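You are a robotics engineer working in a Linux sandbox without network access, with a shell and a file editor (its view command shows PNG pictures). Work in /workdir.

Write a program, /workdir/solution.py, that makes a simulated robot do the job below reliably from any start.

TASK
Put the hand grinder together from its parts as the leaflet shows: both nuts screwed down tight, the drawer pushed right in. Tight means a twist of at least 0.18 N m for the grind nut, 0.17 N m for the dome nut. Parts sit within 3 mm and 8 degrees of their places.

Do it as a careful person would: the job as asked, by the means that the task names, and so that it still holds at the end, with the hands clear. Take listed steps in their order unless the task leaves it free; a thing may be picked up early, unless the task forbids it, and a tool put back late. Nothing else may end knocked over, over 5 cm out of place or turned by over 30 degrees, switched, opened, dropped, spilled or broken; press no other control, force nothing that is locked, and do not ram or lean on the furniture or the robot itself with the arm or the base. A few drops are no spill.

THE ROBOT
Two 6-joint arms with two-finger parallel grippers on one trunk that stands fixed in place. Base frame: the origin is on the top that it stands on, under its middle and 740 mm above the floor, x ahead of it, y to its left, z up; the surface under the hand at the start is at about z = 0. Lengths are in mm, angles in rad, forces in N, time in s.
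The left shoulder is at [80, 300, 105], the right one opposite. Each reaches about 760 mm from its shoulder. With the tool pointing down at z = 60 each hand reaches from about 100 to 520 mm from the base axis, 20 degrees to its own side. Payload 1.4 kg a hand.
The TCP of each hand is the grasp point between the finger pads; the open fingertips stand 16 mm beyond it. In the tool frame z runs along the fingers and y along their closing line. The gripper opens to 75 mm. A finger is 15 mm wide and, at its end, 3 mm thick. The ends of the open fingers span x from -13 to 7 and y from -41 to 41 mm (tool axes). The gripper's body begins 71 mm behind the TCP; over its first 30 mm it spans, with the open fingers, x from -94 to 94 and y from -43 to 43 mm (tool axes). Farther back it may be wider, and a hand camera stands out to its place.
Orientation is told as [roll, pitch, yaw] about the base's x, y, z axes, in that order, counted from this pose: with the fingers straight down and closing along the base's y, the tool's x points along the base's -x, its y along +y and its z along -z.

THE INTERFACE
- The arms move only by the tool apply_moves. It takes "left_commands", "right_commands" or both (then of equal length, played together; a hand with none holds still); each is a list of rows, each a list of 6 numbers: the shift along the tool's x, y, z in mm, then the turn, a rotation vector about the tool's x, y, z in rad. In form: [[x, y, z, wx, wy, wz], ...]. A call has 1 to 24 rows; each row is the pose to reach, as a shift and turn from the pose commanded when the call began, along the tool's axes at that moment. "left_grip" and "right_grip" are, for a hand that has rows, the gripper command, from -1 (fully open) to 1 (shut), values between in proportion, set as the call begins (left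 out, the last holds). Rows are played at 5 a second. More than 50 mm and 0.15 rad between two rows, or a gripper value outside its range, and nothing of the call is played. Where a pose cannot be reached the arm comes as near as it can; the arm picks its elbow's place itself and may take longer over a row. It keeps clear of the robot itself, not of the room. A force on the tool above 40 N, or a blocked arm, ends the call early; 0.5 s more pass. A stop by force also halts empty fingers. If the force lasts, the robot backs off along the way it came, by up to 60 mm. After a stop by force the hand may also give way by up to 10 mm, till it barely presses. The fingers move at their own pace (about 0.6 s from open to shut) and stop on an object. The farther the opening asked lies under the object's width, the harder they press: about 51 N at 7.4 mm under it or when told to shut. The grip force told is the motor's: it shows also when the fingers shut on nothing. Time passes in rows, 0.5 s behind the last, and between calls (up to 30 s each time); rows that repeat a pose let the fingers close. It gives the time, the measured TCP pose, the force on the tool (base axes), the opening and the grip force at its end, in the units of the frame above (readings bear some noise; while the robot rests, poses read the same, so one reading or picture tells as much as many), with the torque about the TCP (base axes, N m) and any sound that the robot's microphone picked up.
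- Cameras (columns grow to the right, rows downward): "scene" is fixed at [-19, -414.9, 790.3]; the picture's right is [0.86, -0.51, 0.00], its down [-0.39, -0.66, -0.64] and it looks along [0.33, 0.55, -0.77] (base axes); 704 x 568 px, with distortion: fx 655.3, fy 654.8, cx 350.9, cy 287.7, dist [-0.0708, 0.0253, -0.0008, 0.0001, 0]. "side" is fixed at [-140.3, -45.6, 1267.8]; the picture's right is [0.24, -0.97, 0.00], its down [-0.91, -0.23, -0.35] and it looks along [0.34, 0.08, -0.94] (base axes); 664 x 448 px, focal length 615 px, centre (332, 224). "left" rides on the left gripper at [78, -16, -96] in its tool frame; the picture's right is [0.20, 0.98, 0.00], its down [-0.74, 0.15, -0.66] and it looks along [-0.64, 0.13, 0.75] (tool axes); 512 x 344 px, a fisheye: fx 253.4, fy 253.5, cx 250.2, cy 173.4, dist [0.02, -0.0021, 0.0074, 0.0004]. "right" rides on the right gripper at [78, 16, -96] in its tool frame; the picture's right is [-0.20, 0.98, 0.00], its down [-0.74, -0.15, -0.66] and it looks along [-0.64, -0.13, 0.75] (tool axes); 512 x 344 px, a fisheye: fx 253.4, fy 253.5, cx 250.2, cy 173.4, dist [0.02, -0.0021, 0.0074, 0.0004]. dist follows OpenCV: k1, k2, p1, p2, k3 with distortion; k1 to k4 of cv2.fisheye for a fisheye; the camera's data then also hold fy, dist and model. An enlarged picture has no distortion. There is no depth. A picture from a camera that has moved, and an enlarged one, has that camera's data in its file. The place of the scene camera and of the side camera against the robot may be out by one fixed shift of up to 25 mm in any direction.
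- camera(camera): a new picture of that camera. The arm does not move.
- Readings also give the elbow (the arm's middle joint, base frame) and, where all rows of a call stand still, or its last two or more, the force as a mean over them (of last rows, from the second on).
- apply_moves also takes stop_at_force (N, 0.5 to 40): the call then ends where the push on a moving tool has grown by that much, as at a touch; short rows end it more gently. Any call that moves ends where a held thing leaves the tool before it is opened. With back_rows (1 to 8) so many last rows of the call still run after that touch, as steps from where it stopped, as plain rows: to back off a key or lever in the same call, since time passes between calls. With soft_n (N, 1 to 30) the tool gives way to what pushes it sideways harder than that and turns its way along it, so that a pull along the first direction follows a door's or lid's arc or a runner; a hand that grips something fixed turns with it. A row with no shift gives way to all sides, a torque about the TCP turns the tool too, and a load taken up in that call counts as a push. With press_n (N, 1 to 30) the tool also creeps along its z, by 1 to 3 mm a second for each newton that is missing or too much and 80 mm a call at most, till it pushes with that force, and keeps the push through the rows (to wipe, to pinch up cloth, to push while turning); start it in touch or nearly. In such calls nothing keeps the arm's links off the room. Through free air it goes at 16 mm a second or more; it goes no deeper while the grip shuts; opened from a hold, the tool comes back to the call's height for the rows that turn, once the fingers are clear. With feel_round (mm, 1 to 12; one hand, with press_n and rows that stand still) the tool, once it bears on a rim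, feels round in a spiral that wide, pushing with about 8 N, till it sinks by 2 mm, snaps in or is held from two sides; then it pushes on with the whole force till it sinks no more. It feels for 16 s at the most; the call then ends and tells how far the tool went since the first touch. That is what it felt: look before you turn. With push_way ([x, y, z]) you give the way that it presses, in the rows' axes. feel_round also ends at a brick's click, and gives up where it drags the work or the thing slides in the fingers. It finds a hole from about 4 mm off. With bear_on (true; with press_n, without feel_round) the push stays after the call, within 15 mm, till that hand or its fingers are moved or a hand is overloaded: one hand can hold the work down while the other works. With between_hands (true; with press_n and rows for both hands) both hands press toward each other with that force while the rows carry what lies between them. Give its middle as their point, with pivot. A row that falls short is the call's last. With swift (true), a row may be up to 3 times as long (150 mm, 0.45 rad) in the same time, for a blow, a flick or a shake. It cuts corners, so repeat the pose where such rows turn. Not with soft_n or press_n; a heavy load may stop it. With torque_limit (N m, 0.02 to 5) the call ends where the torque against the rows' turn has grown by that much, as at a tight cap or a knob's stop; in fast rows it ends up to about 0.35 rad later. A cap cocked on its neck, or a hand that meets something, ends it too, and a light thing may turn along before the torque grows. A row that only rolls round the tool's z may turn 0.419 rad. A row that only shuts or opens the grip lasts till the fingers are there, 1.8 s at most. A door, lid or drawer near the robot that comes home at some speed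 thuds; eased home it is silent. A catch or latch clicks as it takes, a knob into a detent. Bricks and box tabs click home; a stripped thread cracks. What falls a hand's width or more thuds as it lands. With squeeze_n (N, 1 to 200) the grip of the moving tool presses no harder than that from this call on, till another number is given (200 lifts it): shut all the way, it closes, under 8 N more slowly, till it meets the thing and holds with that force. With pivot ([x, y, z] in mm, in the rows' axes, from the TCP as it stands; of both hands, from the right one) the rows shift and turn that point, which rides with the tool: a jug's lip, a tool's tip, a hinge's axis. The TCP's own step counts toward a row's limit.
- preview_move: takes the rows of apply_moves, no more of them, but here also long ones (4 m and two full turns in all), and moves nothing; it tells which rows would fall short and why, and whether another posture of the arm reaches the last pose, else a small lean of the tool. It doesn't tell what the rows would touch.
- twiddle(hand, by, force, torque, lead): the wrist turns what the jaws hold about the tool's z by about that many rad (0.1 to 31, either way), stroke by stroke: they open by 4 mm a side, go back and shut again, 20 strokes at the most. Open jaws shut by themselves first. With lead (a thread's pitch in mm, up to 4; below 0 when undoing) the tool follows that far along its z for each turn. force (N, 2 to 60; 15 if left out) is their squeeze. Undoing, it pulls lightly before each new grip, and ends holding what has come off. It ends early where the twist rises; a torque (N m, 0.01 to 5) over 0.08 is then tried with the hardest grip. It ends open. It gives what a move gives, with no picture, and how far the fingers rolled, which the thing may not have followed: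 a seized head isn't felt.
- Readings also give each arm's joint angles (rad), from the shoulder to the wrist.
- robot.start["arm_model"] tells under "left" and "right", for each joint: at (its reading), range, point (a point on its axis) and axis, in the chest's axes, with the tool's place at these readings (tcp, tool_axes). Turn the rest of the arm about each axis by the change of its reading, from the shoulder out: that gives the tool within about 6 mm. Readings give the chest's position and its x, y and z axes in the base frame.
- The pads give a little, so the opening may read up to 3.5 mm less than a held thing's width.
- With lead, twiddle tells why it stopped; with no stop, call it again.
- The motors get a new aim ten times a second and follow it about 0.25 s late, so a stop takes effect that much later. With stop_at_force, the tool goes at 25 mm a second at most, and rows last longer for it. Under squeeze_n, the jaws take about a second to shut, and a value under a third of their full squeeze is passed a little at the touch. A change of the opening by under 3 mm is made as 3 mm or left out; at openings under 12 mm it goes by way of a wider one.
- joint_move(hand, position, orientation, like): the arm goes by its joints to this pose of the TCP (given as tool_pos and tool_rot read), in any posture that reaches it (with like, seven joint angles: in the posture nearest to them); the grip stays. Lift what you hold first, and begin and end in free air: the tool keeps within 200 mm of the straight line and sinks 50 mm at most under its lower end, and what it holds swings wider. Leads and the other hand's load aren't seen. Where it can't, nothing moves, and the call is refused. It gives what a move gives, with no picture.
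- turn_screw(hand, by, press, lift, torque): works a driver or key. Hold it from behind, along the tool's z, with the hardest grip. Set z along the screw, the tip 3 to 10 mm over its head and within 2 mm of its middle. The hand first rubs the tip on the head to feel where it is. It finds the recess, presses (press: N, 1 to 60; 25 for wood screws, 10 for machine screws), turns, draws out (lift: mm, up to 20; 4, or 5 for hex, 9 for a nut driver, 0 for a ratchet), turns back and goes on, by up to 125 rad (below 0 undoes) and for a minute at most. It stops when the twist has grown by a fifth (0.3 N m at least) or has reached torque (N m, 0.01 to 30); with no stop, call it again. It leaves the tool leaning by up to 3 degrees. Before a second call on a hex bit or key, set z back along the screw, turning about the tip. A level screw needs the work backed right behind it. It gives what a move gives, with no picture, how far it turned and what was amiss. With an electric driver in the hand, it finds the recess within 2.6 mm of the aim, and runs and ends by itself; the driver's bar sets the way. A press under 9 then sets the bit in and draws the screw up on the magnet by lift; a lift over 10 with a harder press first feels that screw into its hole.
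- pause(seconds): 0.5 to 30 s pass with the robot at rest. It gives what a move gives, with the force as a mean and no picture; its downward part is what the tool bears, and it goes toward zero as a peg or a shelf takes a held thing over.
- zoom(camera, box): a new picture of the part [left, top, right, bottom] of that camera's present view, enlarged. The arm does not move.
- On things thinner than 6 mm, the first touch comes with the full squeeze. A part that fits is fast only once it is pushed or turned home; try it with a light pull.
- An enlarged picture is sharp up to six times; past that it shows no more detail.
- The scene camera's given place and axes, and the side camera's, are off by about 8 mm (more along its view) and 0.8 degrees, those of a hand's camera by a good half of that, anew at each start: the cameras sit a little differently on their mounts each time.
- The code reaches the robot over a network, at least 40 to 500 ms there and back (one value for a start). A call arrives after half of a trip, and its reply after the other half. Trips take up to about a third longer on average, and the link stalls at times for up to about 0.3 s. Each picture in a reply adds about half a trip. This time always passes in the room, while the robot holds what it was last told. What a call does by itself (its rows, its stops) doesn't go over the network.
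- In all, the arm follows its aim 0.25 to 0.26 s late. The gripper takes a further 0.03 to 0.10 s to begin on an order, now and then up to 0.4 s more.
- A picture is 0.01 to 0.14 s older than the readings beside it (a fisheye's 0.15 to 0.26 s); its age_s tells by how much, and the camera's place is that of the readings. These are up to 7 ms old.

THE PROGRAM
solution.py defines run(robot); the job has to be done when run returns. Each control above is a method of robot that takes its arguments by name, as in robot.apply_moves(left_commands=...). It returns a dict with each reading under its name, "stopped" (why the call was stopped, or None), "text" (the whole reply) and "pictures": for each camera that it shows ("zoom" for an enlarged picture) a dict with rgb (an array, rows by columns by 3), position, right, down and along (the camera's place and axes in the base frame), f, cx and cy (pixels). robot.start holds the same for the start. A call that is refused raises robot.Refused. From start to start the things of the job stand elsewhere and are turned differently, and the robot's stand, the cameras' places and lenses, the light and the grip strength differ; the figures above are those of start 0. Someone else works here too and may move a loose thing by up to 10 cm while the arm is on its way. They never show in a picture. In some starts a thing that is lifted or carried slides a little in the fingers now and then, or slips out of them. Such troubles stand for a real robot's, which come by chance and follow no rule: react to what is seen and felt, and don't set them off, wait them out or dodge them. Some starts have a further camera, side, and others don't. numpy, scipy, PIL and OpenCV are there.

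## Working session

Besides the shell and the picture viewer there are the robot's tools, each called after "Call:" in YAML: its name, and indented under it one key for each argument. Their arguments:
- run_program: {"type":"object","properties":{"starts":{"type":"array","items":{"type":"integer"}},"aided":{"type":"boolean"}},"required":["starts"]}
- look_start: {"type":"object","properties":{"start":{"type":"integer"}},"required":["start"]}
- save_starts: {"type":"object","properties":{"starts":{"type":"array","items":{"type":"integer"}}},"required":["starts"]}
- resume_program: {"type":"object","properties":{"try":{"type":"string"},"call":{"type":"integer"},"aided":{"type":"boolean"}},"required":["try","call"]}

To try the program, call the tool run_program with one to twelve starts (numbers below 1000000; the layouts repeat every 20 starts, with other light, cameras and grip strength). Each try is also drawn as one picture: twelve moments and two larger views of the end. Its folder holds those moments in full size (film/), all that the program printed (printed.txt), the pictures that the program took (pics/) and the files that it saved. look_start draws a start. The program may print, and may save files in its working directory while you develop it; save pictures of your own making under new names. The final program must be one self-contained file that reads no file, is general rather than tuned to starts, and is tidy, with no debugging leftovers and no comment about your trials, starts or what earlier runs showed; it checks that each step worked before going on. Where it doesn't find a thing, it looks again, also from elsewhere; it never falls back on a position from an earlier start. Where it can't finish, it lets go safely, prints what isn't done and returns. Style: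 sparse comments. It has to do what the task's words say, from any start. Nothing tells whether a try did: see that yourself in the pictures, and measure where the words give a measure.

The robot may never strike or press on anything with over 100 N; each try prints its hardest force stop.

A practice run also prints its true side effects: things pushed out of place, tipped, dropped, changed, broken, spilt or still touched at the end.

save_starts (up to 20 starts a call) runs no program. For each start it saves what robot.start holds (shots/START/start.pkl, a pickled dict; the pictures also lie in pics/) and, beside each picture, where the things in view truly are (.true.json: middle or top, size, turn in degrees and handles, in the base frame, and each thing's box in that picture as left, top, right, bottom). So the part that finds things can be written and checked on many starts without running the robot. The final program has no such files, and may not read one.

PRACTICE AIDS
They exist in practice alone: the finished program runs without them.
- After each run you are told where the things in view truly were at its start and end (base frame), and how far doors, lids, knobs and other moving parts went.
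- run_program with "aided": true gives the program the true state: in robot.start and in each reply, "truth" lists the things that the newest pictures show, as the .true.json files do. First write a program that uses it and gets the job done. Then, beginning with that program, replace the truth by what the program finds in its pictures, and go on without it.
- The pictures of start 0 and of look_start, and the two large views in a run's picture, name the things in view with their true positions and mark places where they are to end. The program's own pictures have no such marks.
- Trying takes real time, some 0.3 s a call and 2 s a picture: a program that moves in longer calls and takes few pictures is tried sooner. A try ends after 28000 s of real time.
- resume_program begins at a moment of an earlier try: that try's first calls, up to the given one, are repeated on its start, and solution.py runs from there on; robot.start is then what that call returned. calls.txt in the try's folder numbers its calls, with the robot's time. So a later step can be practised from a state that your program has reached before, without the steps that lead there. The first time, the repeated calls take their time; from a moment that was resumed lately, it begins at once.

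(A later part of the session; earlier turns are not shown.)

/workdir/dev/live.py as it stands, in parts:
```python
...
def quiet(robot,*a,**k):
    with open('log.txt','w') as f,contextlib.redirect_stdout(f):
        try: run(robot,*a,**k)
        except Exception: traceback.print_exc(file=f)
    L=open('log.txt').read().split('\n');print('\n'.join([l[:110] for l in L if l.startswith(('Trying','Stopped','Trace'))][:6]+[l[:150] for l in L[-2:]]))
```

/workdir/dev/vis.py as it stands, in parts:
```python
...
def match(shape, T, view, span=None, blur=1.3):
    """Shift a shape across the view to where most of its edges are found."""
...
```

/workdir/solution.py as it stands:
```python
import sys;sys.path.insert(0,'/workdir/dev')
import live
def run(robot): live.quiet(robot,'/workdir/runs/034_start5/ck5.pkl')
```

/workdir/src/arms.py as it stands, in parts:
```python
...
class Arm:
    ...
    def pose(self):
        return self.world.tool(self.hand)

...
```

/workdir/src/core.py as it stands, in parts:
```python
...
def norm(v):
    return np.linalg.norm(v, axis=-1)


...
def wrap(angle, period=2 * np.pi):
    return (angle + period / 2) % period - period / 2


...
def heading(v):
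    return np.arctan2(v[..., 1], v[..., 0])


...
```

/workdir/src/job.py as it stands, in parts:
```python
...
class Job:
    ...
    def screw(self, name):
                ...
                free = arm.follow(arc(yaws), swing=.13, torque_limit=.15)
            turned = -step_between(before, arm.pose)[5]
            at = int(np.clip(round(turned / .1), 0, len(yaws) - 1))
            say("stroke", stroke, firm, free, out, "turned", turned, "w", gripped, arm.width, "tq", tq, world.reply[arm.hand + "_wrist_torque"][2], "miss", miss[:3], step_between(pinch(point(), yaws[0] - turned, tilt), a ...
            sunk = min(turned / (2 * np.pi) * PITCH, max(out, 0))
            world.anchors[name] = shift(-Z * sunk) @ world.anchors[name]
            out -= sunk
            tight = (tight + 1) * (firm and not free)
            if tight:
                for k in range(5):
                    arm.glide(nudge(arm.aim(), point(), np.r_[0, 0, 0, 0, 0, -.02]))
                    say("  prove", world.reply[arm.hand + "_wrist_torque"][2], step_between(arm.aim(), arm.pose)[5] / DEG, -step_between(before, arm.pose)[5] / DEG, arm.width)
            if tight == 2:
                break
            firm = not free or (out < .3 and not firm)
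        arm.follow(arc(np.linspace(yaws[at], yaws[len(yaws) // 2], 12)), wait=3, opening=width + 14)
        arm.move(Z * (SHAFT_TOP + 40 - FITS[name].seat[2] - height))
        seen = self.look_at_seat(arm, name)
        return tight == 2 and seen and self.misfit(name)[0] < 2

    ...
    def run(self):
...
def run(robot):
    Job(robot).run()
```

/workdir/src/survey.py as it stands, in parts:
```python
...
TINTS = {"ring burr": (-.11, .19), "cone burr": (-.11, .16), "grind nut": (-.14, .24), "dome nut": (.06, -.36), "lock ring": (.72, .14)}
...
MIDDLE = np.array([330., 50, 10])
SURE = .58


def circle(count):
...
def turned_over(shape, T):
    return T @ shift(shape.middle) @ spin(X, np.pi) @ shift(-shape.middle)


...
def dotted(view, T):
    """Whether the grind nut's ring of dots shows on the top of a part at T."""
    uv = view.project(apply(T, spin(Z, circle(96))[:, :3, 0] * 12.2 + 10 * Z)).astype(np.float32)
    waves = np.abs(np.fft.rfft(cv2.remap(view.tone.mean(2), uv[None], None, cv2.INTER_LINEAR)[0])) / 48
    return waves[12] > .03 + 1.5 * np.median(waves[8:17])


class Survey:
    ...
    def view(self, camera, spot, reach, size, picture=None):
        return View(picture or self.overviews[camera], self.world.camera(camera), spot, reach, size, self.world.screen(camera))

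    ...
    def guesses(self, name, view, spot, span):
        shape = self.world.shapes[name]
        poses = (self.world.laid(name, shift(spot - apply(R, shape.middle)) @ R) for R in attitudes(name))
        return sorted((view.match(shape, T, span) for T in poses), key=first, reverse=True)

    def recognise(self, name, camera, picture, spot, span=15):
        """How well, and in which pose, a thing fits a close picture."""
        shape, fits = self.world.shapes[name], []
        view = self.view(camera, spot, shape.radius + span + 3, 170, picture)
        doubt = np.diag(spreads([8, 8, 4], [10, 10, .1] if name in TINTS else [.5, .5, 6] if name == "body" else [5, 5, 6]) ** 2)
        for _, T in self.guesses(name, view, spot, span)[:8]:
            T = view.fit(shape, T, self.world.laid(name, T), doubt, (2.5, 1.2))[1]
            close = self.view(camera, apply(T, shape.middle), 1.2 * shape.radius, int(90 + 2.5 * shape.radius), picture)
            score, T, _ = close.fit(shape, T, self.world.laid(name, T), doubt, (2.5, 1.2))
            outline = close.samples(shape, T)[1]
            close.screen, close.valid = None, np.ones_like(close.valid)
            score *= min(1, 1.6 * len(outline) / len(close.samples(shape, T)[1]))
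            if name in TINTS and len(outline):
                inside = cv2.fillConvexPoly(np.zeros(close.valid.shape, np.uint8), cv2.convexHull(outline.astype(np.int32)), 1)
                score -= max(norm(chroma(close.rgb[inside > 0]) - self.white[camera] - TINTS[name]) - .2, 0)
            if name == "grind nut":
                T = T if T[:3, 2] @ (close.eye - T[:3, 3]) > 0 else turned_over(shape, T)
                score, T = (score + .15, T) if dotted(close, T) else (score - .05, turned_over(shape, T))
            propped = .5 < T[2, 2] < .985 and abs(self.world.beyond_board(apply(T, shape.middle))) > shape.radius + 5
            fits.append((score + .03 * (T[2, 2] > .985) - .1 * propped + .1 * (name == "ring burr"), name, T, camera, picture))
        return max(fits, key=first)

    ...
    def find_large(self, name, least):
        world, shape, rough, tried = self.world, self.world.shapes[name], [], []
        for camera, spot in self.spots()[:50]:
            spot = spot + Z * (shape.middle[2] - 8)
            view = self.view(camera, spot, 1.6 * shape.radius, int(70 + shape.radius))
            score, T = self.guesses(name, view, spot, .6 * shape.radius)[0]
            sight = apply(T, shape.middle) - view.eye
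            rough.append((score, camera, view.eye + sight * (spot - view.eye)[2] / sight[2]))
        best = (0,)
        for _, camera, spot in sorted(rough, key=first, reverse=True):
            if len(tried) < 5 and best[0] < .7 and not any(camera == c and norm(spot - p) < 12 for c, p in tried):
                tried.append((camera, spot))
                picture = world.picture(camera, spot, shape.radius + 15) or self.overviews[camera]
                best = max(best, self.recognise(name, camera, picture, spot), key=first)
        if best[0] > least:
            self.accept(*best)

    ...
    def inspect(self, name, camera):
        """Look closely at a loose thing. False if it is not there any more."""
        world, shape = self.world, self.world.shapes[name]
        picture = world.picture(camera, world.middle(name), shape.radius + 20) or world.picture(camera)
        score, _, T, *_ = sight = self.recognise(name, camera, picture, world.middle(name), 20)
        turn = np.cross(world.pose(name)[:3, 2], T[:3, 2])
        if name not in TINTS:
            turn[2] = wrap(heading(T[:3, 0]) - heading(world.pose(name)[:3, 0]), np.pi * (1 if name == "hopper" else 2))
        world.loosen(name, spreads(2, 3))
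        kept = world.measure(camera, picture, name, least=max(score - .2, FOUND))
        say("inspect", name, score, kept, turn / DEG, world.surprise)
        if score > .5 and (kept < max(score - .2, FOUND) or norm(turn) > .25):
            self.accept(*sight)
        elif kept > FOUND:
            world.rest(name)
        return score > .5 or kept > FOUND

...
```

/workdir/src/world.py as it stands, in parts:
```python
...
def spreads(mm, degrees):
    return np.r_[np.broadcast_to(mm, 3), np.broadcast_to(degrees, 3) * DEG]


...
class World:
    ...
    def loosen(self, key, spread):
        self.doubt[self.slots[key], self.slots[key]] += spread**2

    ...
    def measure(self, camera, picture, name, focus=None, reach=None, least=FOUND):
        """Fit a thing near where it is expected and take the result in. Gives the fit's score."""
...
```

```bash
cd /workdir && cat src/planner.py; ls runs/035_start5 runs/035_start5/tr
```

```text
from survey import *

# ---------------------------------------------------------------- choosing grips

# Where a part is gripped, and its seat in the body. The rest are distances out from that seat along its way:
# where it is let go, where it first has to be in line, and where it is clear of the body.
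Fit = collections.namedtuple("Fit", "width contacts seat way release mouth clear")
FITS = {
    "cone burr": Fit(29, [(0, 0, 7), (0, 0, 11)], Z * 64.5, Z, 9, 101.5, 118),
    "ring burr": Fit(44, [(0, 0, 15), (0, 0, 19)], Z * 64, Z, 2.5, 14, 118),
    "hopper": Fit(20, [(0, 0, 45.5)], Z * 72, Z, 1, 63.5, 110),
    "grind nut": Fit(30, [(0, 0, 7), (0, 0, 10)], Z * 124, Z, 7.5, 42, 58),
    "lock ring": Fit(20, [(0, 0, 7), (0, 0, 10)], Z * 134, Z, 1.5, 32, 48),
    "crank": Fit(22.8, [(0, 0, 9.8)], Z * 144, Z, .3, 22, 38),
    "dome nut": Fit(24, [(0, 0, 7.5), (0, 0, 11)], Z * 156, Z, 7, 10, 26),
    "drawer": Fit(58.2, [(0, 28, 24), (0, 45, 24)], np.array([0, -52, 14]), -Y, 42, 88.4, 108),
}
SPARE = 16
HOVER = 45 * Z
REGRASP = 2.5
Grips = collections.namedtuple("Grips", "poses kinds widths costs")


def pinch(point, yaw, tilt, depth=3):
    """The tool with its pads on a point, depth mm back from the fingertips."""
    return shift(point) @ pointing(yaw, tilt) @ shift((-2, 0, depth - 16))


def grips_on(name):
    """All grips on a part, in its own frame. Those of one kind differ only by the part's symmetry."""
    fit, rows = FITS[name], []
    yaws = {"crank": circle(4), "drawer": circle(2) + np.pi / 2}.get(name, circle(24))
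    tilts = np.arange(-180, 180, 10) if name in (*TINTS, "crank") else np.arange(-40, 61, 10)
    for point, depth, tilt in itertools.product(fit.contacts, (3, 6), tilts * DEG):
        rows.append((pinch(point, yaws, tilt, depth), fit.width, .5 * min(abs(tilt - .65), 1) + .4 * (depth < 6) + .8 * fit.contacts.index(point)))
    if name in TINTS:
        height = np.ptp(PIECES[name][0].grid[..., 2])
        rows.append((shift(Z * height / 2) @ spin(Z, yaws) @ spin(X, np.pi / 2) @ DOWN @ shift(-8 * Z), height, 1))
    poses, widths, costs = zip(*rows)
    kinds = np.arange(len(rows) * len(yaws)) // (len(yaws) if name in TINTS else 1)
    return Grips(np.vstack(poses), kinds, np.repeat(widths, len(yaws)), np.repeat(costs, len(yaws)))


class Planner:
    def __init__(self, world, arms):
        self.world, self.arms, self.failures = world, arms, []

    def strain(self, arm, tools, way, widths, solids):
        """How awkward it is to bring the tool to each pose from out along a way; inf where it cannot be done."""
        q = self.world.joints_for(arm.hand, shift(way * np.array([[0], [.3], [1]]))[:, None] @ tools)
        room = joint_room(q).min(0)
        cost, i = np.full(len(tools), np.inf), np.flatnonzero(room > .05)
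        touch = [name for name in solids if name in ("board", "body", "it") or self.world.holders.get(name) == "body"]
        others = {name: pieces for name, pieces in solids.items() if name != "it"}
        gaps = arm.gaps(q[:, i].reshape(-1, 6), widths[1], others, touch).reshape(3, -1).min(0)
        cost[i] = np.where(gaps > 2, np.maximum(22 - gaps, 0) / 20, np.inf)
        i = np.flatnonzero(cost < np.inf)
        shut = arm.gaps(q[0, i], widths[0], solids, touch)
        wide = arm.gaps(q[:, i].reshape(-1, 6), widths[1], solids, touch).reshape(3, -1).min(0)
        cost[i] += np.where(np.minimum(shut, wide) > 0, 3 * np.maximum(.3 - room[i], 0) + .12 * np.abs(q[0, i, 4:]).sum(1), np.inf)
        for hand, T in self.failures:
            cost += 1.5 * (hand == arm.hand) * np.exp(-norm(tools[:, :3, 3] - T[:3, 3]) / 60 - norm(norm(tools[:, :3, :3] - T[:3, :3])))
        return cost

    def costs(self, arm, name, T, grips, solids, way=HOVER):
        cost, solids = grips.costs.astype(float), {**solids, "it": self.world.pieces(name, T)}
        for width in np.unique(grips.widths):
            i = (grips.widths == width) & (cost < np.inf)
            cost[i] += self.strain(arm, T @ grips.poses[i], way, (width + 3, min(width + SPARE, 75)), solids)
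        return cost

    def mount_costs(self, arm, name, grips, solids, body):
        """For each grip, the cost of fitting the part, and the turn about its own axis at which that is best done."""
        fit, turns = FITS[name], circle(2 if name == "hopper" else 1)
        if name == "crank":
            # gripped across its arm, the crank droops and jams
            grips = grips._replace(costs=np.where(np.abs(grips.poses[:, 0, 1]) > .7, grips.costs, np.inf))
        place, way = body @ shift(fit.seat + fit.way * fit.release), body[:3, :3] @ fit.way * (fit.clear - fit.release)
        costs = np.array([self.costs(arm, name, place @ spin(Z, turn), grips, solids, way) for turn in turns])
        return costs.min(0), turns[costs.argmin(0)]

    def surroundings(self, *without):
        """What stands about once the idle arm is parked."""
        world = self.world
        parked = {arm.hand: arm_pieces(arm.hand, world.frames(arm.hand, arm.lookouts[0]), 75) for arm in self.arms}
        return {**world.solids(without), **parked}

    def rests(self, name, solids):
        """Poses in which a part could be put down to be gripped anew."""
        world, shape = self.world, self.world.shapes[name]
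        grid = np.array([(x, y, 25.) for x in range(160, 421, 15) for y in range(-240, 271, 15)])
        free = np.min([hull_distance(grid, *piece.hull) for key, pieces in solids.items() if key != "board" for piece in pieces], 0)
        usable = (np.abs(world.beyond_board(grid)) > shape.radius + 10) & (world.beyond_board(grid) < shape.radius + 60)
        usable &= apply(inv(world.pose("leaflet")), grid)[:, 1] < -60
        merit = np.where(usable, 4 * np.minimum(free - shape.radius, 50), -999)
        spots = {np.argmax(merit - norm(grid[:, :2] - (290, y))) for y in (-100, 0, 100)}
        turns = spin(Z, circle(12))
        ways = [SAME, *(turns @ spin(Y, np.pi / 2))] if name in TINTS else list(turns)
        roll = world.pose(name)[2, 1]
        if name == "crank" and abs(roll) > .7:
            ways += list(turns @ spin(X, np.sign(roll) * 76 * DEG))
        return [world.laid(name, shift(grid[i] - apply(R, shape.middle)) @ R) for i in spots for R in ways]

    def by_kind(self, grips, costs):
        """The least cost of each kind of grip, for each arm."""
        return np.array([costs(arm).reshape(grips.kinds[-1] + 1, -1).min(1) for arm in self.arms])

    def detours(self, name, solids):
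        """Rests, what each kind of grip costs there, and what it costs to get from each to the part's seat."""
        grips, rests = grips_on(name), self.rests(name, solids)
        goal = self.by_kind(grips, lambda arm: self.mount_costs(arm, name, grips, solids, self.world.pose("body"))[0])
        tables = np.array([self.by_kind(grips, lambda arm: self.costs(arm, name, T, grips, solids)) for T in rests])
        for _ in range(3):
            onward = (tables + goal).min((1, 2))
            goal = np.minimum(goal, (tables + onward[:, None, None]).min(0) + REGRASP)
        return rests, onward, goal

    def choose_grip(self, name):
        """The arm, the grip and its width that lead best to the part's seat."""
        grips, solids, T = grips_on(name), self.surroundings(name), self.world.pose(name)
        here = np.array([self.costs(arm, name, T, grips, solids) for arm in self.arms])
        goal = self.by_kind(grips, lambda arm: self.mount_costs(arm, name, grips, solids, self.world.pose("body"))[0])
        total = here + goal[:, grips.kinds]
        if total.min() > REGRASP + 1.5 and here.min() < np.inf:
            total = here + self.detours(name, solids)[2][:, grips.kinds]
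        if total.min() == np.inf:
            raise Trouble(f"the {name} cannot be gripped")
        side, i = np.unravel_index(total.argmin(), total.shape)
        say("grip", name, self.arms[side].hand, total.min(), here[side, i], (here + goal[:, grips.kinds]).min(), "phi", slant(-grips.poses[i][:3, 2]) / DEG,
            "tilt", slant(-(T @ grips.poses[i])[:3, 2]) / DEG, grips.widths[i])
        return self.arms[side], grips.poses[i], grips.widths[i]

    def choose_place(self, arm, name):
        """For a held part: the turn at which it can be fitted, or else a pose to put it down in."""
        turns = circle(24 if name in TINTS else 1)
        held = spin(Z, turns) @ inv(self.world.pose(name)) @ arm.pose
        grips, solids = Grips(held, 0 * turns, 0 * turns + max(arm.width + 3, 1), 0 * turns), self.surroundings(name)
        costs, own = self.mount_costs(arm, name, grips, solids, self.world.pose("body"))
        if costs.min() < np.inf:
            return (turns + own)[costs.argmin()], None
        rests, onward, _ = self.detours(name, solids)
        costs = np.array([self.costs(arm, name, shift(Z * 1.5) @ T, grips, solids) for T in rests]) + np.minimum(onward, 99)[:, None]
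        if costs.min() == np.inf:
            raise Trouble(f"there is no place for the {name}")
        rest, i = np.unravel_index(costs.argmin(), costs.shape)
        return None, rests[rest] @ spin(Z, turns[i])

    def widest_arc(self, point, tilts, widths, solids):
        """The arm, the tilt and the falling yaws of the longest turn that a hand can make about an upright axis."""
        best = (0, None, None, [])
        for arm, tilt in itertools.product(self.arms, tilts):
            yaws = heading(point - arm_base(arm.hand)) + np.linspace(1.7, -1.7, 35)
            cost = self.strain(arm, pinch(point, yaws, tilt), 8 * Z, widths, solids)
            for good, run in itertools.groupby(range(len(yaws)), lambda i: cost[i] < 1.4):
                run = list(run)
                if good and len(run) > 4:
                    best = max(best, ((2 - cost[run]).sum(), arm, tilt, yaws[run]), key=first)
        return best[1:]

    def choose_push(self, body, solids):
        """The cost, the arm and the tool's pose in the drawer's frame for pushing on its knob."""
        fit = FITS["drawer"]
        aside, tilt = np.array(list(itertools.product(np.linspace(-.6, .6, 5), (.8, .95)))).T
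        tools = shift((0, -28.2, 19)) @ pointing(np.pi / 2 + aside, tilt) @ shift((4.6, 0, -16))
        costs = [self.strain(arm, body @ shift(fit.seat) @ tools, -70 * body[:3, 1], (0, 0), solids) + np.abs(aside) for arm in self.arms]
        side, i = np.unravel_index(np.argmin(costs), np.shape(costs))
        return np.min(costs), self.arms[side], tools[i]

    def choose_turn(self):
        """How far the body has to be turned for the crank and the drawer to go on."""
        world, totals = self.world, []
        angles = np.array(sorted(range(-165, 181, 15), key=abs)) * DEG
        for angle in angles:
            body, solids, total = world.pose("body") @ spin(Z, angle), self.surroundings(*PARTS), .5 * abs(angle)
            solids["body"] = world.pieces("body", body)
            for name, fit in FITS.items():
                if name in ("crank", "drawer"):
                    total += min(self.mount_costs(arm, name, grips_on(name), solids, body)[0].min() for arm in self.arms)
                if name != "drawer":
                    solids["body"] += world.pieces(name, body @ shift(fit.seat))
            runway = apply(body, [(x, -185, 20) for x in (-40, 40)])
            if min(hull_distance(runway, *solids[name][0].hull).min() for name in ("leaflet", "trunk")) < 10:
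                total = np.inf
            totals.append(total + self.choose_push(body, solids)[0])
            if totals[0] < 3:
                break
        say("turn costs", np.array(totals))
        return angles[np.argmin(totals)]
runs/035_start5:
calls.txt
ck5.pkl
ck6.pkl
ck7.pkl
ck8.pkl
film
film.png
log.txt
pics
printed.txt
solution.py
tr

runs/035_start5/tr:
00.jpg
01.jpg
02.jpg
```

View /workdir/runs/035_start5/tr/02.jpg

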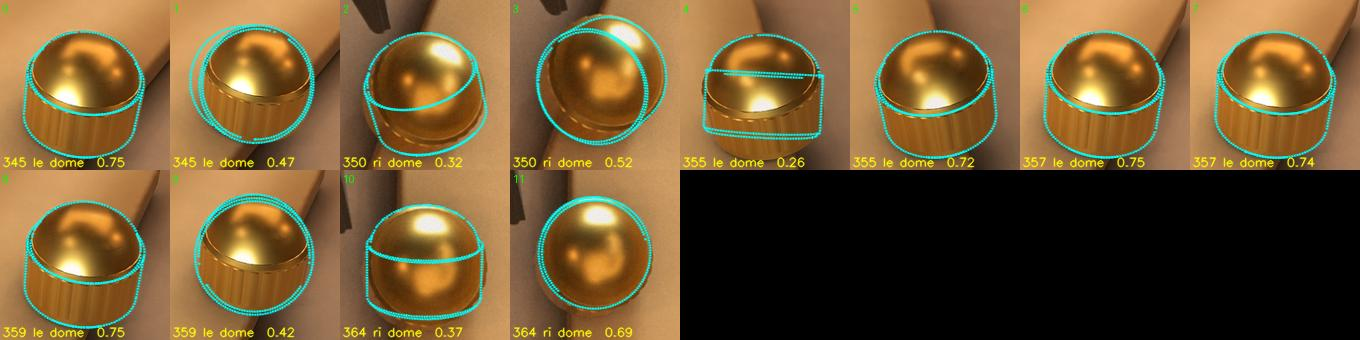

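```bash
cd /workdir && ls runs/035_start5/pics | tail -20; tail -22 runs/035_start5/calls.txt | cut -c1-150; cat dev/aided.py; cat dev/s2.py dev/t1.py dev/t5.py
```

```text
374_zoom.json
374_zoom.png
375_zoom.json
375_zoom.png
379_zoom.json
379_zoom.png
385_zoom.json
385_zoom.png
390_zoom.json
390_zoom.png
395_zoom.json
395_zoom.png
401_zoom.json
401_zoom.png
403_zoom.json
403_zoom.png
405_zoom.json
405_zoom.png
410_zoom.json
410_zoom.png
346 736.8 s apply_moves
347 737.6 s apply_moves
348 743.1 s apply_moves
349 746.0 s apply_moves
350 746.1 s zoom
351 754.1 s apply_moves
352 756.9 s apply_moves
353 762.5 s apply_moves
354 764.5 s apply_moves
355 764.7 s zoom
356 769.4 s apply_moves
357 769.5 s zoom
358 773.6 s apply_moves
359 773.7 s zoom
360 782.0 s apply_moves
361 783.3 s apply_moves
362 788.8 s apply_moves
363 791.2 s apply_moves
364 791.3 s zoom
365 793.5 s apply_moves
366 799.0 s apply_moves
367 801.5 s apply_moves
import sys;sys.path.insert(0,'/workdir/src')
from arms import *
import pickle,time
from mont import mont
np.set_printoptions(precision=2,suppress=True,linewidth=180)
TN={'body':'hand grinder body','cone burr':'cone burr','ring burr':'ring burr','hopper':'copper hopper','lock ring':'lock ring','crank':'hand grinder crank','drawer':'hand grinder drawer','grind nut':'grind nut','dome nut':'dome nut','board':'grinder parts board','leaflet':'grinder leaflet'}
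SH={k:Shape(v) for k,v in PIECES.items()}
def true_pose(n,o):
    R=spin(Z,np.radians(o['yaw']));m=SH[n].middle.copy()
    if n=='body': m=np.array([0,3.3,83])
    if n=='leaflet': m=np.array([0,96,133])
    return shift(np.array(o['centre'])-apply(R,m))@R
def truth_of(i):
    import json,glob
    th={}
    for f in glob.glob(f'/workdir/shots/{i%20}/pics/*.true.json'):
        for o in json.load(open(f))['things']: th[o['name']]=o
    return {n:th[t] for n,t in TN.items() if t in th}
def draw(view,items,size=None):
    k=(size or view.size)/view.size;im=cv2.resize(view.rgb,None,fx=k,fy=k,interpolation=cv2.INTER_CUBIC)
    for shape,T in items:
        for u,v in view.samples(shape,T)[1]: cv2.circle(im,(int(((u+.5)*k-.5)*16),int(((v+.5)*k-.5)*16)),9,(0,255,255),-1,cv2.LINE_AA,4)
    return im
def label(im,t): return cv2.putText(im.copy(),t,(2,im.shape[0]-4),0,.4,(255,255,0),1,cv2.LINE_AA)
from aided import *
from survey import *
import types,survey,io,contextlib
ALL=[20,21,22,23,24,25,26,27,28,29,30,31,32,33,34,35,36,39]
def load(s):
    log=pickle.load(open(f'/workdir/data/s{s}.pkl','rb'));P=dict(log['start']['pictures'])
    w=World(types.SimpleNamespace(start=log['start']));log['n']=0
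    def picture(c,target=None,reach=None):
        if target is None: return P[c]
        log['n']+=1;p=apply(inv(w.camera(c)),target);best=P[c]
        for cc,n,Q in log['pics']:
            if cc==c and n and Q is not None:
                uv=to_pixels(Q,p);r=.6*reach*Q['f']/p[2]
                if (uv>r).all() and (uv<512-r).all() and Q['f']>best['f']: best=Q
        return best
    w.picture=picture
    def go(): P.update({c:p for c,n,p in log['pics'] if n is None});w.note(log['reply'])
    log['go']=go
    return log,w,Survey(w,[])
def err(w,log,n):
    T=true_pose(n,log['truth'][n]);d=step_between(T,w.pose(n),SH[n].middle);return np.r_[d[:3].round(),np.degrees(d[5]).round(1)]
def par(f,l):
    import multiprocessing as mp
    cv2.setNumThreads(1)
    with mp.Pool(2) as p: return p.map(f,l,1)
from s2 import *
def f(s):
    log,w,S=load(s);t0=time.time();w.lenses={c:p for c,p in w.lenses.items() if c!='side'};S.overview('scene');log['go']()
    for c in('left','right'): S.overview(c)
    survey.LOOKOUTS=[0];S.find_leaflet();o=io.StringIO()
    with contextlib.redirect_stdout(o): S.search(*PARTS)
    open(f'/tmp/o{s}.txt','w').write(o.getvalue());out=[]
    for n in PARTS:
        if n not in w.anchors: out.append(n+' MISSING');continue
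        e=err(w,log,n)-err(w,log,'board');t=slant(w.pose(n)[:3,2])/DEG
        if norm(e[:3])>7 or t>3 or (n in LARGE and abs(wrap(e[3],180 if n=='hopper' else 360))>3): out.append(f'{n} {e} tilt {t:.0f}')
    print(s,round(time.time()-t0),'s',log['n'],'zooms',*out,flush=True)
    w.picture=w.robot=w.last=w.lenses=w.reply=None;pickle.dump(w,open(f'../data/w{s}.pkl','wb'))
par(f,[int(a) for a in sys.argv[1:]] or ALL)
from s2 import *
from planner import *
import planner
planner.say=lambda *a:None
def setup(s):
    w=pickle.load(open(f'../data/w{s}.pkl','rb'));Arm.take_command=lambda self:None;A=[Arm(w,h) for h in SIDES]
    for n in PARTS:
        if n in w.anchors: w.put(n,w.laid(n,w.pose(n)),spreads(1,1))
    return w,A,Planner(w,A)
def f(s):
    w,A,P=setup(s);t0=time.time();a=P.choose_turn();out=[f'{s} turn {a/DEG:.0f} ({time.time()-t0:.0f}s)'];w.put('body',w.pose('body')@spin(Z,a),spreads(1,1))
    for n,fit in FITS.items():
        o=n[:4]+':'
        try:
          for k in range(4):
            if n not in w.anchors: o+='missing';break
            arm,G,wd=P.choose_grip(n);T=w.pose(n);q0=w.joints[arm.hand];w.joints[arm.hand]=w.joints_for(arm.hand,T@G);w.widths[arm.hand]=wd-1;w.put(n,T,spreads(1,1),arm.hand)
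            turn,rest=P.choose_place(arm,n);o+=f'{arm.hand[0]}{slant(-G[:3,2])/DEG:.0f}/{slant(-(T@G)[:3,2])/DEG:.0f}'+('F' if wd!=fit.width else '')
            w.joints[arm.hand]=q0
            if rest is None: break
            w.put(n,rest,spreads(1,1));o+=f'>({rest[0,3]:.0f},{rest[1,3]:.0f})'
        except Trouble as e: o+='FAIL '+str(e)
        w.put(n,w.pose('body')@shift(fit.seat),spreads(1,1),'body')
        if 'nut' in n:
            sol=P.surroundings(n);arm,tilt,yaws=P.widest_arc(apply(w.pose(n),Z*(7 if n[0]=='g' else 8.5)),(.55,.7,.85),(fit.width,fit.width+14),sol)
            o+=f' arc {arm and arm.hand[0]} {tilt} {np.ptp(yaws) if len(yaws) else 0:.1f}'
        out.append(o)
    print(*out,f'{time.time()-t0:.0f}s',flush=True)
if __name__=='__main__': par(f,[int(a) for a in sys.argv[1:]])
```

```bash
cd /workdir && python3 - <<'E'
import re
def sub(f,a,b,n=1):
    s=open(f).read();assert s.count(a)>=1,(f,a);open(f,'w').write(s.replace(a,b,n))
sub('src/survey.py','''        return sorted((view.match(shape, T, span) for T in poses), key=first, reverse=True)
''','''        return [view.match(shape, T, span) for T in poses]
''')
sub('src/survey.py','''        for _, T in self.guesses(name, view, spot, span)[:8]:
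''','''        guesses = self.guesses(name, view, spot, span)
        for _, T in sorted(guesses, key=first)[-8:] + guesses[:1] * (name in TINTS):
''')
sub('src/survey.py','score, T = self.guesses(name, view, spot, .6 * shape.radius)[0]','score, T = max(self.guesses(name, view, spot, .6 * shape.radius), key=first)')
sub('src/survey.py','''        turn = np.cross(world.pose(name)[:3, 2], T[:3, 2])
        if name not in TINTS:
            turn[2] = wrap(heading(T[:3, 0]) - heading(world.pose(name)[:3, 0]), np.pi * (1 if name == "hopper" else 2))
        world.loosen(name, spreads(2, 3))
        kept = world.measure(camera, picture, name, least=max(score - .2, FOUND))
        say("inspect", name, score, kept, turn / DEG, world.surprise)
        if score > .5 and (kept < max(score - .2, FOUND) or norm(turn) > .25):
''','''        alike = world.pose(name)[:3, 2] @ T[:3, 2] > .97 and (name in (*TINTS, "hopper") or world.pose(name)[:3, 0] @ T[:3, 0] > .97)
        least = max(score - BONUS.get(name, 0) - (.2 if alike else .06), FOUND)
        world.loosen(name, spreads(2, 3))
        kept = world.measure(camera, picture, name, least=least)
        say("inspect", name, score, kept, alike, world.surprise)
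        if score > .5 and kept < least:
''')
sub('src/survey.py','SURE = .58\n','SURE = .58\nBONUS = {"grind nut": .15, "ring burr": .1}\n')
sub('src/survey.py','score, T = (score + .15, T) if dotted(close, T) else (score - .05, turned_over(shape, T))','score, T = (score, T) if dotted(close, T) else (score - .2, turned_over(shape, T))')
sub('src/survey.py','.1 * (name == "ring burr")','BONUS.get(name, 0)')
s=open('src/job.py').read()
a=s.index('            if tight:\n                for k in range(5)');b=s.index('            if tight == 2:\n                break')
open('src/job.py','w').write(s[:a]+s[b:])
E
cat > dev/ed.py <<'E'
def sub(f,a,b,n=1):
    f='/workdir/src/'+f+'.py';s=open(f).read();assert s.count(a)==n,(f,a,s.count(a));open(f,'w').write(s.replace(a,b))
def between(f,a,b,new):
    f='/workdir/src/'+f+'.py';s=open(f).read();i=s.index(a);j=s.index(b,i+1) if b else len(s);open(f,'w').write(s[:i]+new+s[j:])
E
cat > dev/stub <<'E'
#!/bin/bash
# dev/stub [RUN N [STOP]] : point solution.py at the dev wrapper
a="";[ -n "$1" ] && [ "$1" != - ] && a=",'/workdir/$(ls -d runs/$1*)/ck$2.pkl'";[ -n "$3" ] && a="$a,stop=$3"
printf "import sys;sys.path.insert(0,'/workdir/dev')\nimport live\ndef run(robot): live.quiet(robot$a)\n" > /workdir/solution.py
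E
cat > dev/lg <<'E'
#!/bin/bash
# dev/lg RUN [FROM_STEP [TO_STEP]]
sed 's/  */ /g; s/\[ /[/g; s/ \]/]/g' /workdir/runs/$1*/log.txt | cut -c1-150 | awk -v a="step ${2:-x} " -v b="step ${3:-99} " 'BEGIN{p=(a=="step x ")} index($0,a){p=1} index($0,b){p=0} p'
E
chmod +x dev/stub dev/lg; dev/stub 035 8; cat solution.py
```

```text
import sys;sys.path.insert(0,'/workdir/dev')
import live
def run(robot): live.quiet(robot,'/workdir/runs/035_start5/ck8.pkl')
```

Call:
resume_program:
  try: "035_start5"
  call: 331

```text
start 5: the program ran to its end; ended at 1090 s after 166 calls; force stops 0; side effects: none; picture: runs/036_start5/film.png
truly, at the start (base frame, mm): hand grinder body middle [384.0, 21.0, 93.0], turned -85.0 degrees; cone burr middle [331.0, 252.0, 21.0], turned -78.0 degrees; ring burr middle [249.0, 7.0, 20.0], turned 43.0 degrees; copper hopper middle [424.0, 227.0, 36.0], turned -85.0 degrees; lock ring middle [311.0, 120.0, 15.0], turned 36.0 degrees; hand grinder crank middle [313.0, -190.0, 28.0], turned 81.0 degrees; hand grinder drawer middle [431.0, -141.0, 31.0], turned -85.0 degrees; grind nut middle [255.0, -92.0, 15.0], turned -85.0 degrees; dome nut middle [228.0, -182.0, 20.0], turned 118.0 degrees; green staff t-shirt middle [349.0, 478.0, 40.0], its own corners (two of the hem, then the upper outer ends) [[426.0, 378.0, 2.0], [228.0, 478.0, 2.0], [236.0, 462.0, 19.0], [401.0, 486.0, 1.0]], the middle of its top edge [270.0, 524.0, 11.0], 14% lying open; grinder parts board middle [346.0, 17.0, 5.0], turned -85.0 degrees; grinder leaflet middle [623.0, 18.0, 133.0], turned -83.0 degrees
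truly, at the end (base frame, mm): hand grinder body middle [384.0, 21.0, 93.0], turned -85.0 degrees; cone burr middle [381.0, 21.0, 85.0], turned -114.0 degrees; ring burr middle [381.0, 20.0, 84.0], turned 38.0 degrees; copper hopper middle [381.0, 20.0, 108.0], turned -89.0 degrees; lock ring middle [381.0, 21.0, 149.0], turned 32.0 degrees; hand grinder crank middle [387.0, -21.0, 172.0], turned -82.0 degrees; hand grinder drawer middle [359.0, 18.0, 45.0], turned -85.0 degrees; grind nut middle [381.0, 21.0, 139.0], turned -77.0 degrees; dome nut middle [381.0, 21.0, 176.0], turned 153.0 degrees; green staff t-shirt middle [349.0, 478.0, 40.0], its own corners (two of the hem, then the upper outer ends) [[426.0, 378.0, 2.0], [228.0, 478.0, 2.0], [236.0, 462.0, 19.0], [401.0, 486.0, 1.0]], the middle of its top edge [270.0, 524.0, 11.0], 14% lying open
Trying again: the drawer was not gripped
Done: the drawer pushed in
```

```bash
cd /workdir; dev/lg 036 | grep -v "^stroke .* False True"
```

```text
#### step 8 fit ('dome nut',) call 331 cpu 1
grip dome nut left 0.96 0.48 0.96 phi 30.0 tilt 30.01 24.0
inspect dome nut 0.66 0.73 False 0.59
low look 0.59 4.43 [0.28 -0.07 0.07 -0.01 -0.01 -0.]
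at grip [1.37 0. 0.6 -0. -0. 0.]
width 22.2
in hand left 0.63 0.05 [0.61 -0.02 10.62] 0.49
body right 0.73 0.44
body right 0.73 0.71
sight right [0.57 2.35 0.61 2.53] [-2.55 7.2 19.5] 2.04
sight left [0.64 0.34 0.62 3.8] [-2.53 7.03 19.55] 0.57
sight right [0. 3.8 0.63 3.02] [0.04 0.89 15.78] 0.87
sight left [0.59 5.69 0.62 1.61] [-0.68 1.48 14.66] 0.53
peck [0. 0.] 7 [6.95 0.48 0. 0.]
lowered [6.95 0.48 0. 0.]
seat dome nut right [0.68 0.61] [6.18 0.49 1.61 0.] 1.91
seat dome nut left [0.68 0.62] [6.43 0.76 3.42 0.] 0.53
Done: the dome nut fitted
#### step 9 screw ('dome nut',) call 362 cpu 8
arc right 0.7 [1.78 -0.22]
body left 0.72 1.79
height [0. 0.82 0.58 0.66] 6.43 7.18
height [0. 0.85 0.63 0.63] 4.8 4.89
height [0. 0.84 0.61 0.65] 2.51 2.57
height [0. 0.84 0.59 0.66] 0.19 0.14
stroke 18 True True 0.14 turned 0.78 w 21.4 21.4 tq -0.04 0.11 miss [0.59 -0.67 0.1] [-0.53 0.5 0.81]
stopped: stopped in row 16 (right hand): the torque grew by the amount asked; the commanded pose is now the measured one
stroke 19 False False 0.0 turned 1.84 w 21.8 21.8 tq 0.01 -0.06 miss [1.3 -1.08 0.15] [-0.47 -0.09 -0.42]
stopped: stopped in row 10 (right hand): the torque grew by the amount asked; the commanded pose is now the measured one
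stroke 20 True False 0.0 turned 0.27 w 22.7 21.4 tq 0.0 -0.02 miss [-0.36 -0.09 -1.26] [-0.67 0.62 -1.37]
stopped: stopped in row 10 (right hand): the torque grew by the amount asked; the commanded pose is now the measured one
stroke 21 True False 0.0 turned 0.27 w 22.7 21.3 tq -0.04 -0.05 miss [1.76 -2.34 1.04] [-0.95 -0.7 0.52]
seat dome nut left [0.75 0.71] [-1.04 0.61 1.95 0.] 1.99
seat dome nut right [0.7 0.68] [-0.57 1. 1.01 0.] 0.6
Done: the dome nut tightened
#### step 10 fit ('drawer',) call 442 cpu 14
grip drawer right 2.04 1.16 2.04 phi 50.0 tilt 49.93 58.2
inspect drawer 0.63 0.68 True 0.27
low look 0.64 0.28 [0.6 0.58 0.15 -0. -0. 0.]
at grip [-0.52 -0.01 -1.73 -0. 0. 0.]
width 68.2
Trying again: the drawer was not gripped
grip drawer right 3.26 2.19 3.26 phi 40.0 tilt 40.1 58.2
inspect drawer 0.85 0.73 True 0.05
low look 0.63 0.36 [0.17 0.24 -0.05 0. -0. -0.01]
at grip [-0.42 -0.78 -0.24 0. -0. 0.]
width 57.4
in hand right 0.61 0.13 [1.72 0.04 13.46] 0.76
body left 0.71 0.68
body left 0.73 0.3
sight left [0.68 0.18 0.65 3.7] [4.2 -113.29 -3.19] 1.82
sight right [0.66 22.76 0.66 11.54] [7.25 -112.6 -7.52] 0.69
sight left [0.68 1.3 0.69 2.87] [-1.12 -93.83 0.59] 0.8
sight right [0.57 12.75 0.65 0.73] [-0.93 -93.99 0.31] 0.57
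peck [0. -1.5] 79.4 [79.21 3.33 0. 0.]
lowered [41.97 2.38 0.01 0.]
seat drawer left [0.67 0.72] [43.06 1.99 3.23 -0.] 1.51
seat drawer right [0.57 0.7] [42.82 2.55 4. 0.05] 0.61
Done: the drawer fitted
#### step 11 push_drawer () call 486 cpu 24
body left 0.73 0.25
pushed [-1.38 -2.55 -5.05 -0.02 0.03 0.02] [-3.8, -2.0, 0.9]
seat drawer left [0.71 0.65] [0.83 0.81 0.68 0.04] 1.49
seat drawer right [0.55 0.75] [0.97 0.66 0.24 0.25] 0.5
Done: the drawer pushed in
```

View /workdir/runs/036_start5/film.png

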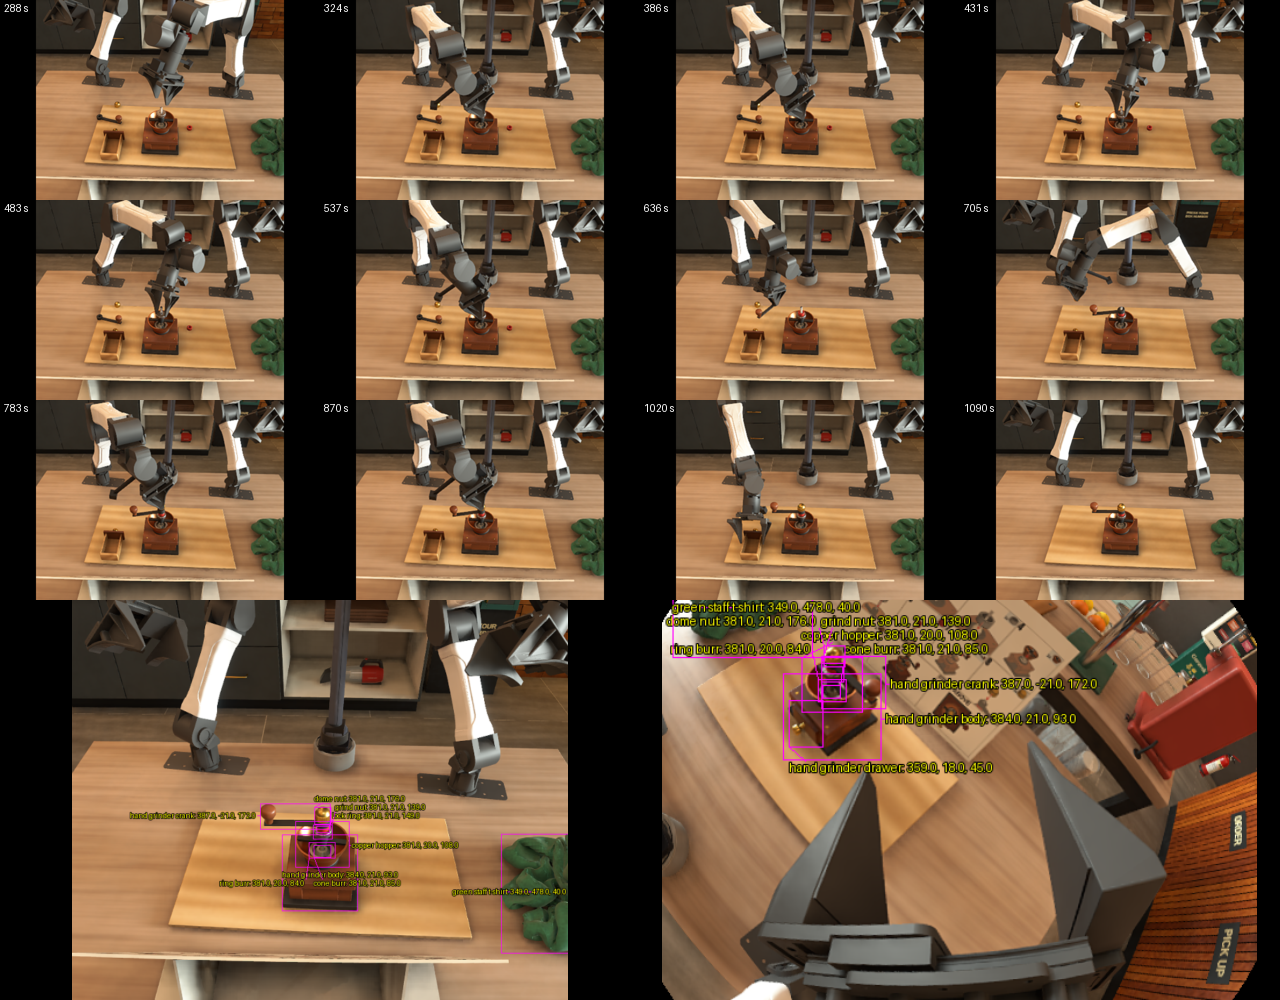

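```bash
cd /workdir && for d in runs/03[2-6]_*; do echo $d $(stat -c %y $d/solution.py | cut -c12-19) $(ls -tr --full-time $d/* | awk '{print $7}' | grep : | sort | sed -n '1p;$p' | cut -c1-8 | xargs) $(wc -l < $d/calls.txt); done; ls -l --full-time runs/036_start5/*.pkl runs/034_start5/*.pkl | awk '{print $7,$9}' | cut -c1-8,19-; ps aux --sort=-%cpu | head -5 | cut -c1-150
```

```text
runs/032_start24 20:56:44 00:00:00 20:57:22 28
runs/032_start25 20:56:42 00:00:00 20:57:24 28
runs/032_start26 20:56:03 00:00:00 20:56:39 28
runs/032_start27 20:56:38 00:00:00 20:57:17 28
runs/032_start28 20:56:03 00:00:00 20:56:39 28
runs/032_start29 20:56:04 00:00:00 20:56:49 27
runs/032_start30 20:56:38 00:00:00 20:57:19 27
runs/032_start31 20:55:56 00:00:00 20:56:34 28
runs/033_start32 20:59:10 00:00:00 20:59:52 28
runs/033_start33 20:59:14 00:00:00 20:59:56 28
runs/033_start34 20:59:40 00:00:00 21:00:25 28
runs/033_start35 20:59:09 00:00:00 20:59:45 28
runs/033_start36 20:59:11 00:00:00 20:59:50 28
runs/033_start39 20:59:50 00:00:00 21:00:26 28
runs/034_start5 21:45:31 00:00:00 22:23:56 347
runs/035_start5 22:29:29 00:00:00 23:04:48 367
runs/036_start5 23:10:49 00:00:00 23:57:20 497
21:49:16 runs/034_start5/ck0.pkl
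21:49:17 runs/034_start5/ck1.pkl
21:52:19 runs/034_start5/ck2.pkl
21:54:37 runs/034_start5/ck3.pkl
21:56:59 runs/034_start5/ck4.pkl
21:59:06 runs/034_start5/ck5.pkl
23:53:43 runs/036_start5/ck10.pkl
23:56:22 runs/036_start5/ck11.pkl
23:31:38 runs/036_start5/ck8.pkl
23:33:37 runs/036_start5/ck9.pkl
USER       PID %CPU %MEM    VSZ   RSS TTY      STAT START   TIME COMMAND
root         1  0.2  0.3  65156 13304 ?        S<Ll 20:47   0:27 /process_api --firecracker-init --addr 0.0.0.0:2024 --max-ws-buffer-size 32768 --bloc
root      2206  0.2  0.0      0     0 ?        I    22:23   0:13 [kdamond.0]
root      2673  0.0  0.0      0     0 ?        I    23:54   0:00 [kworker/1:2-events]
```

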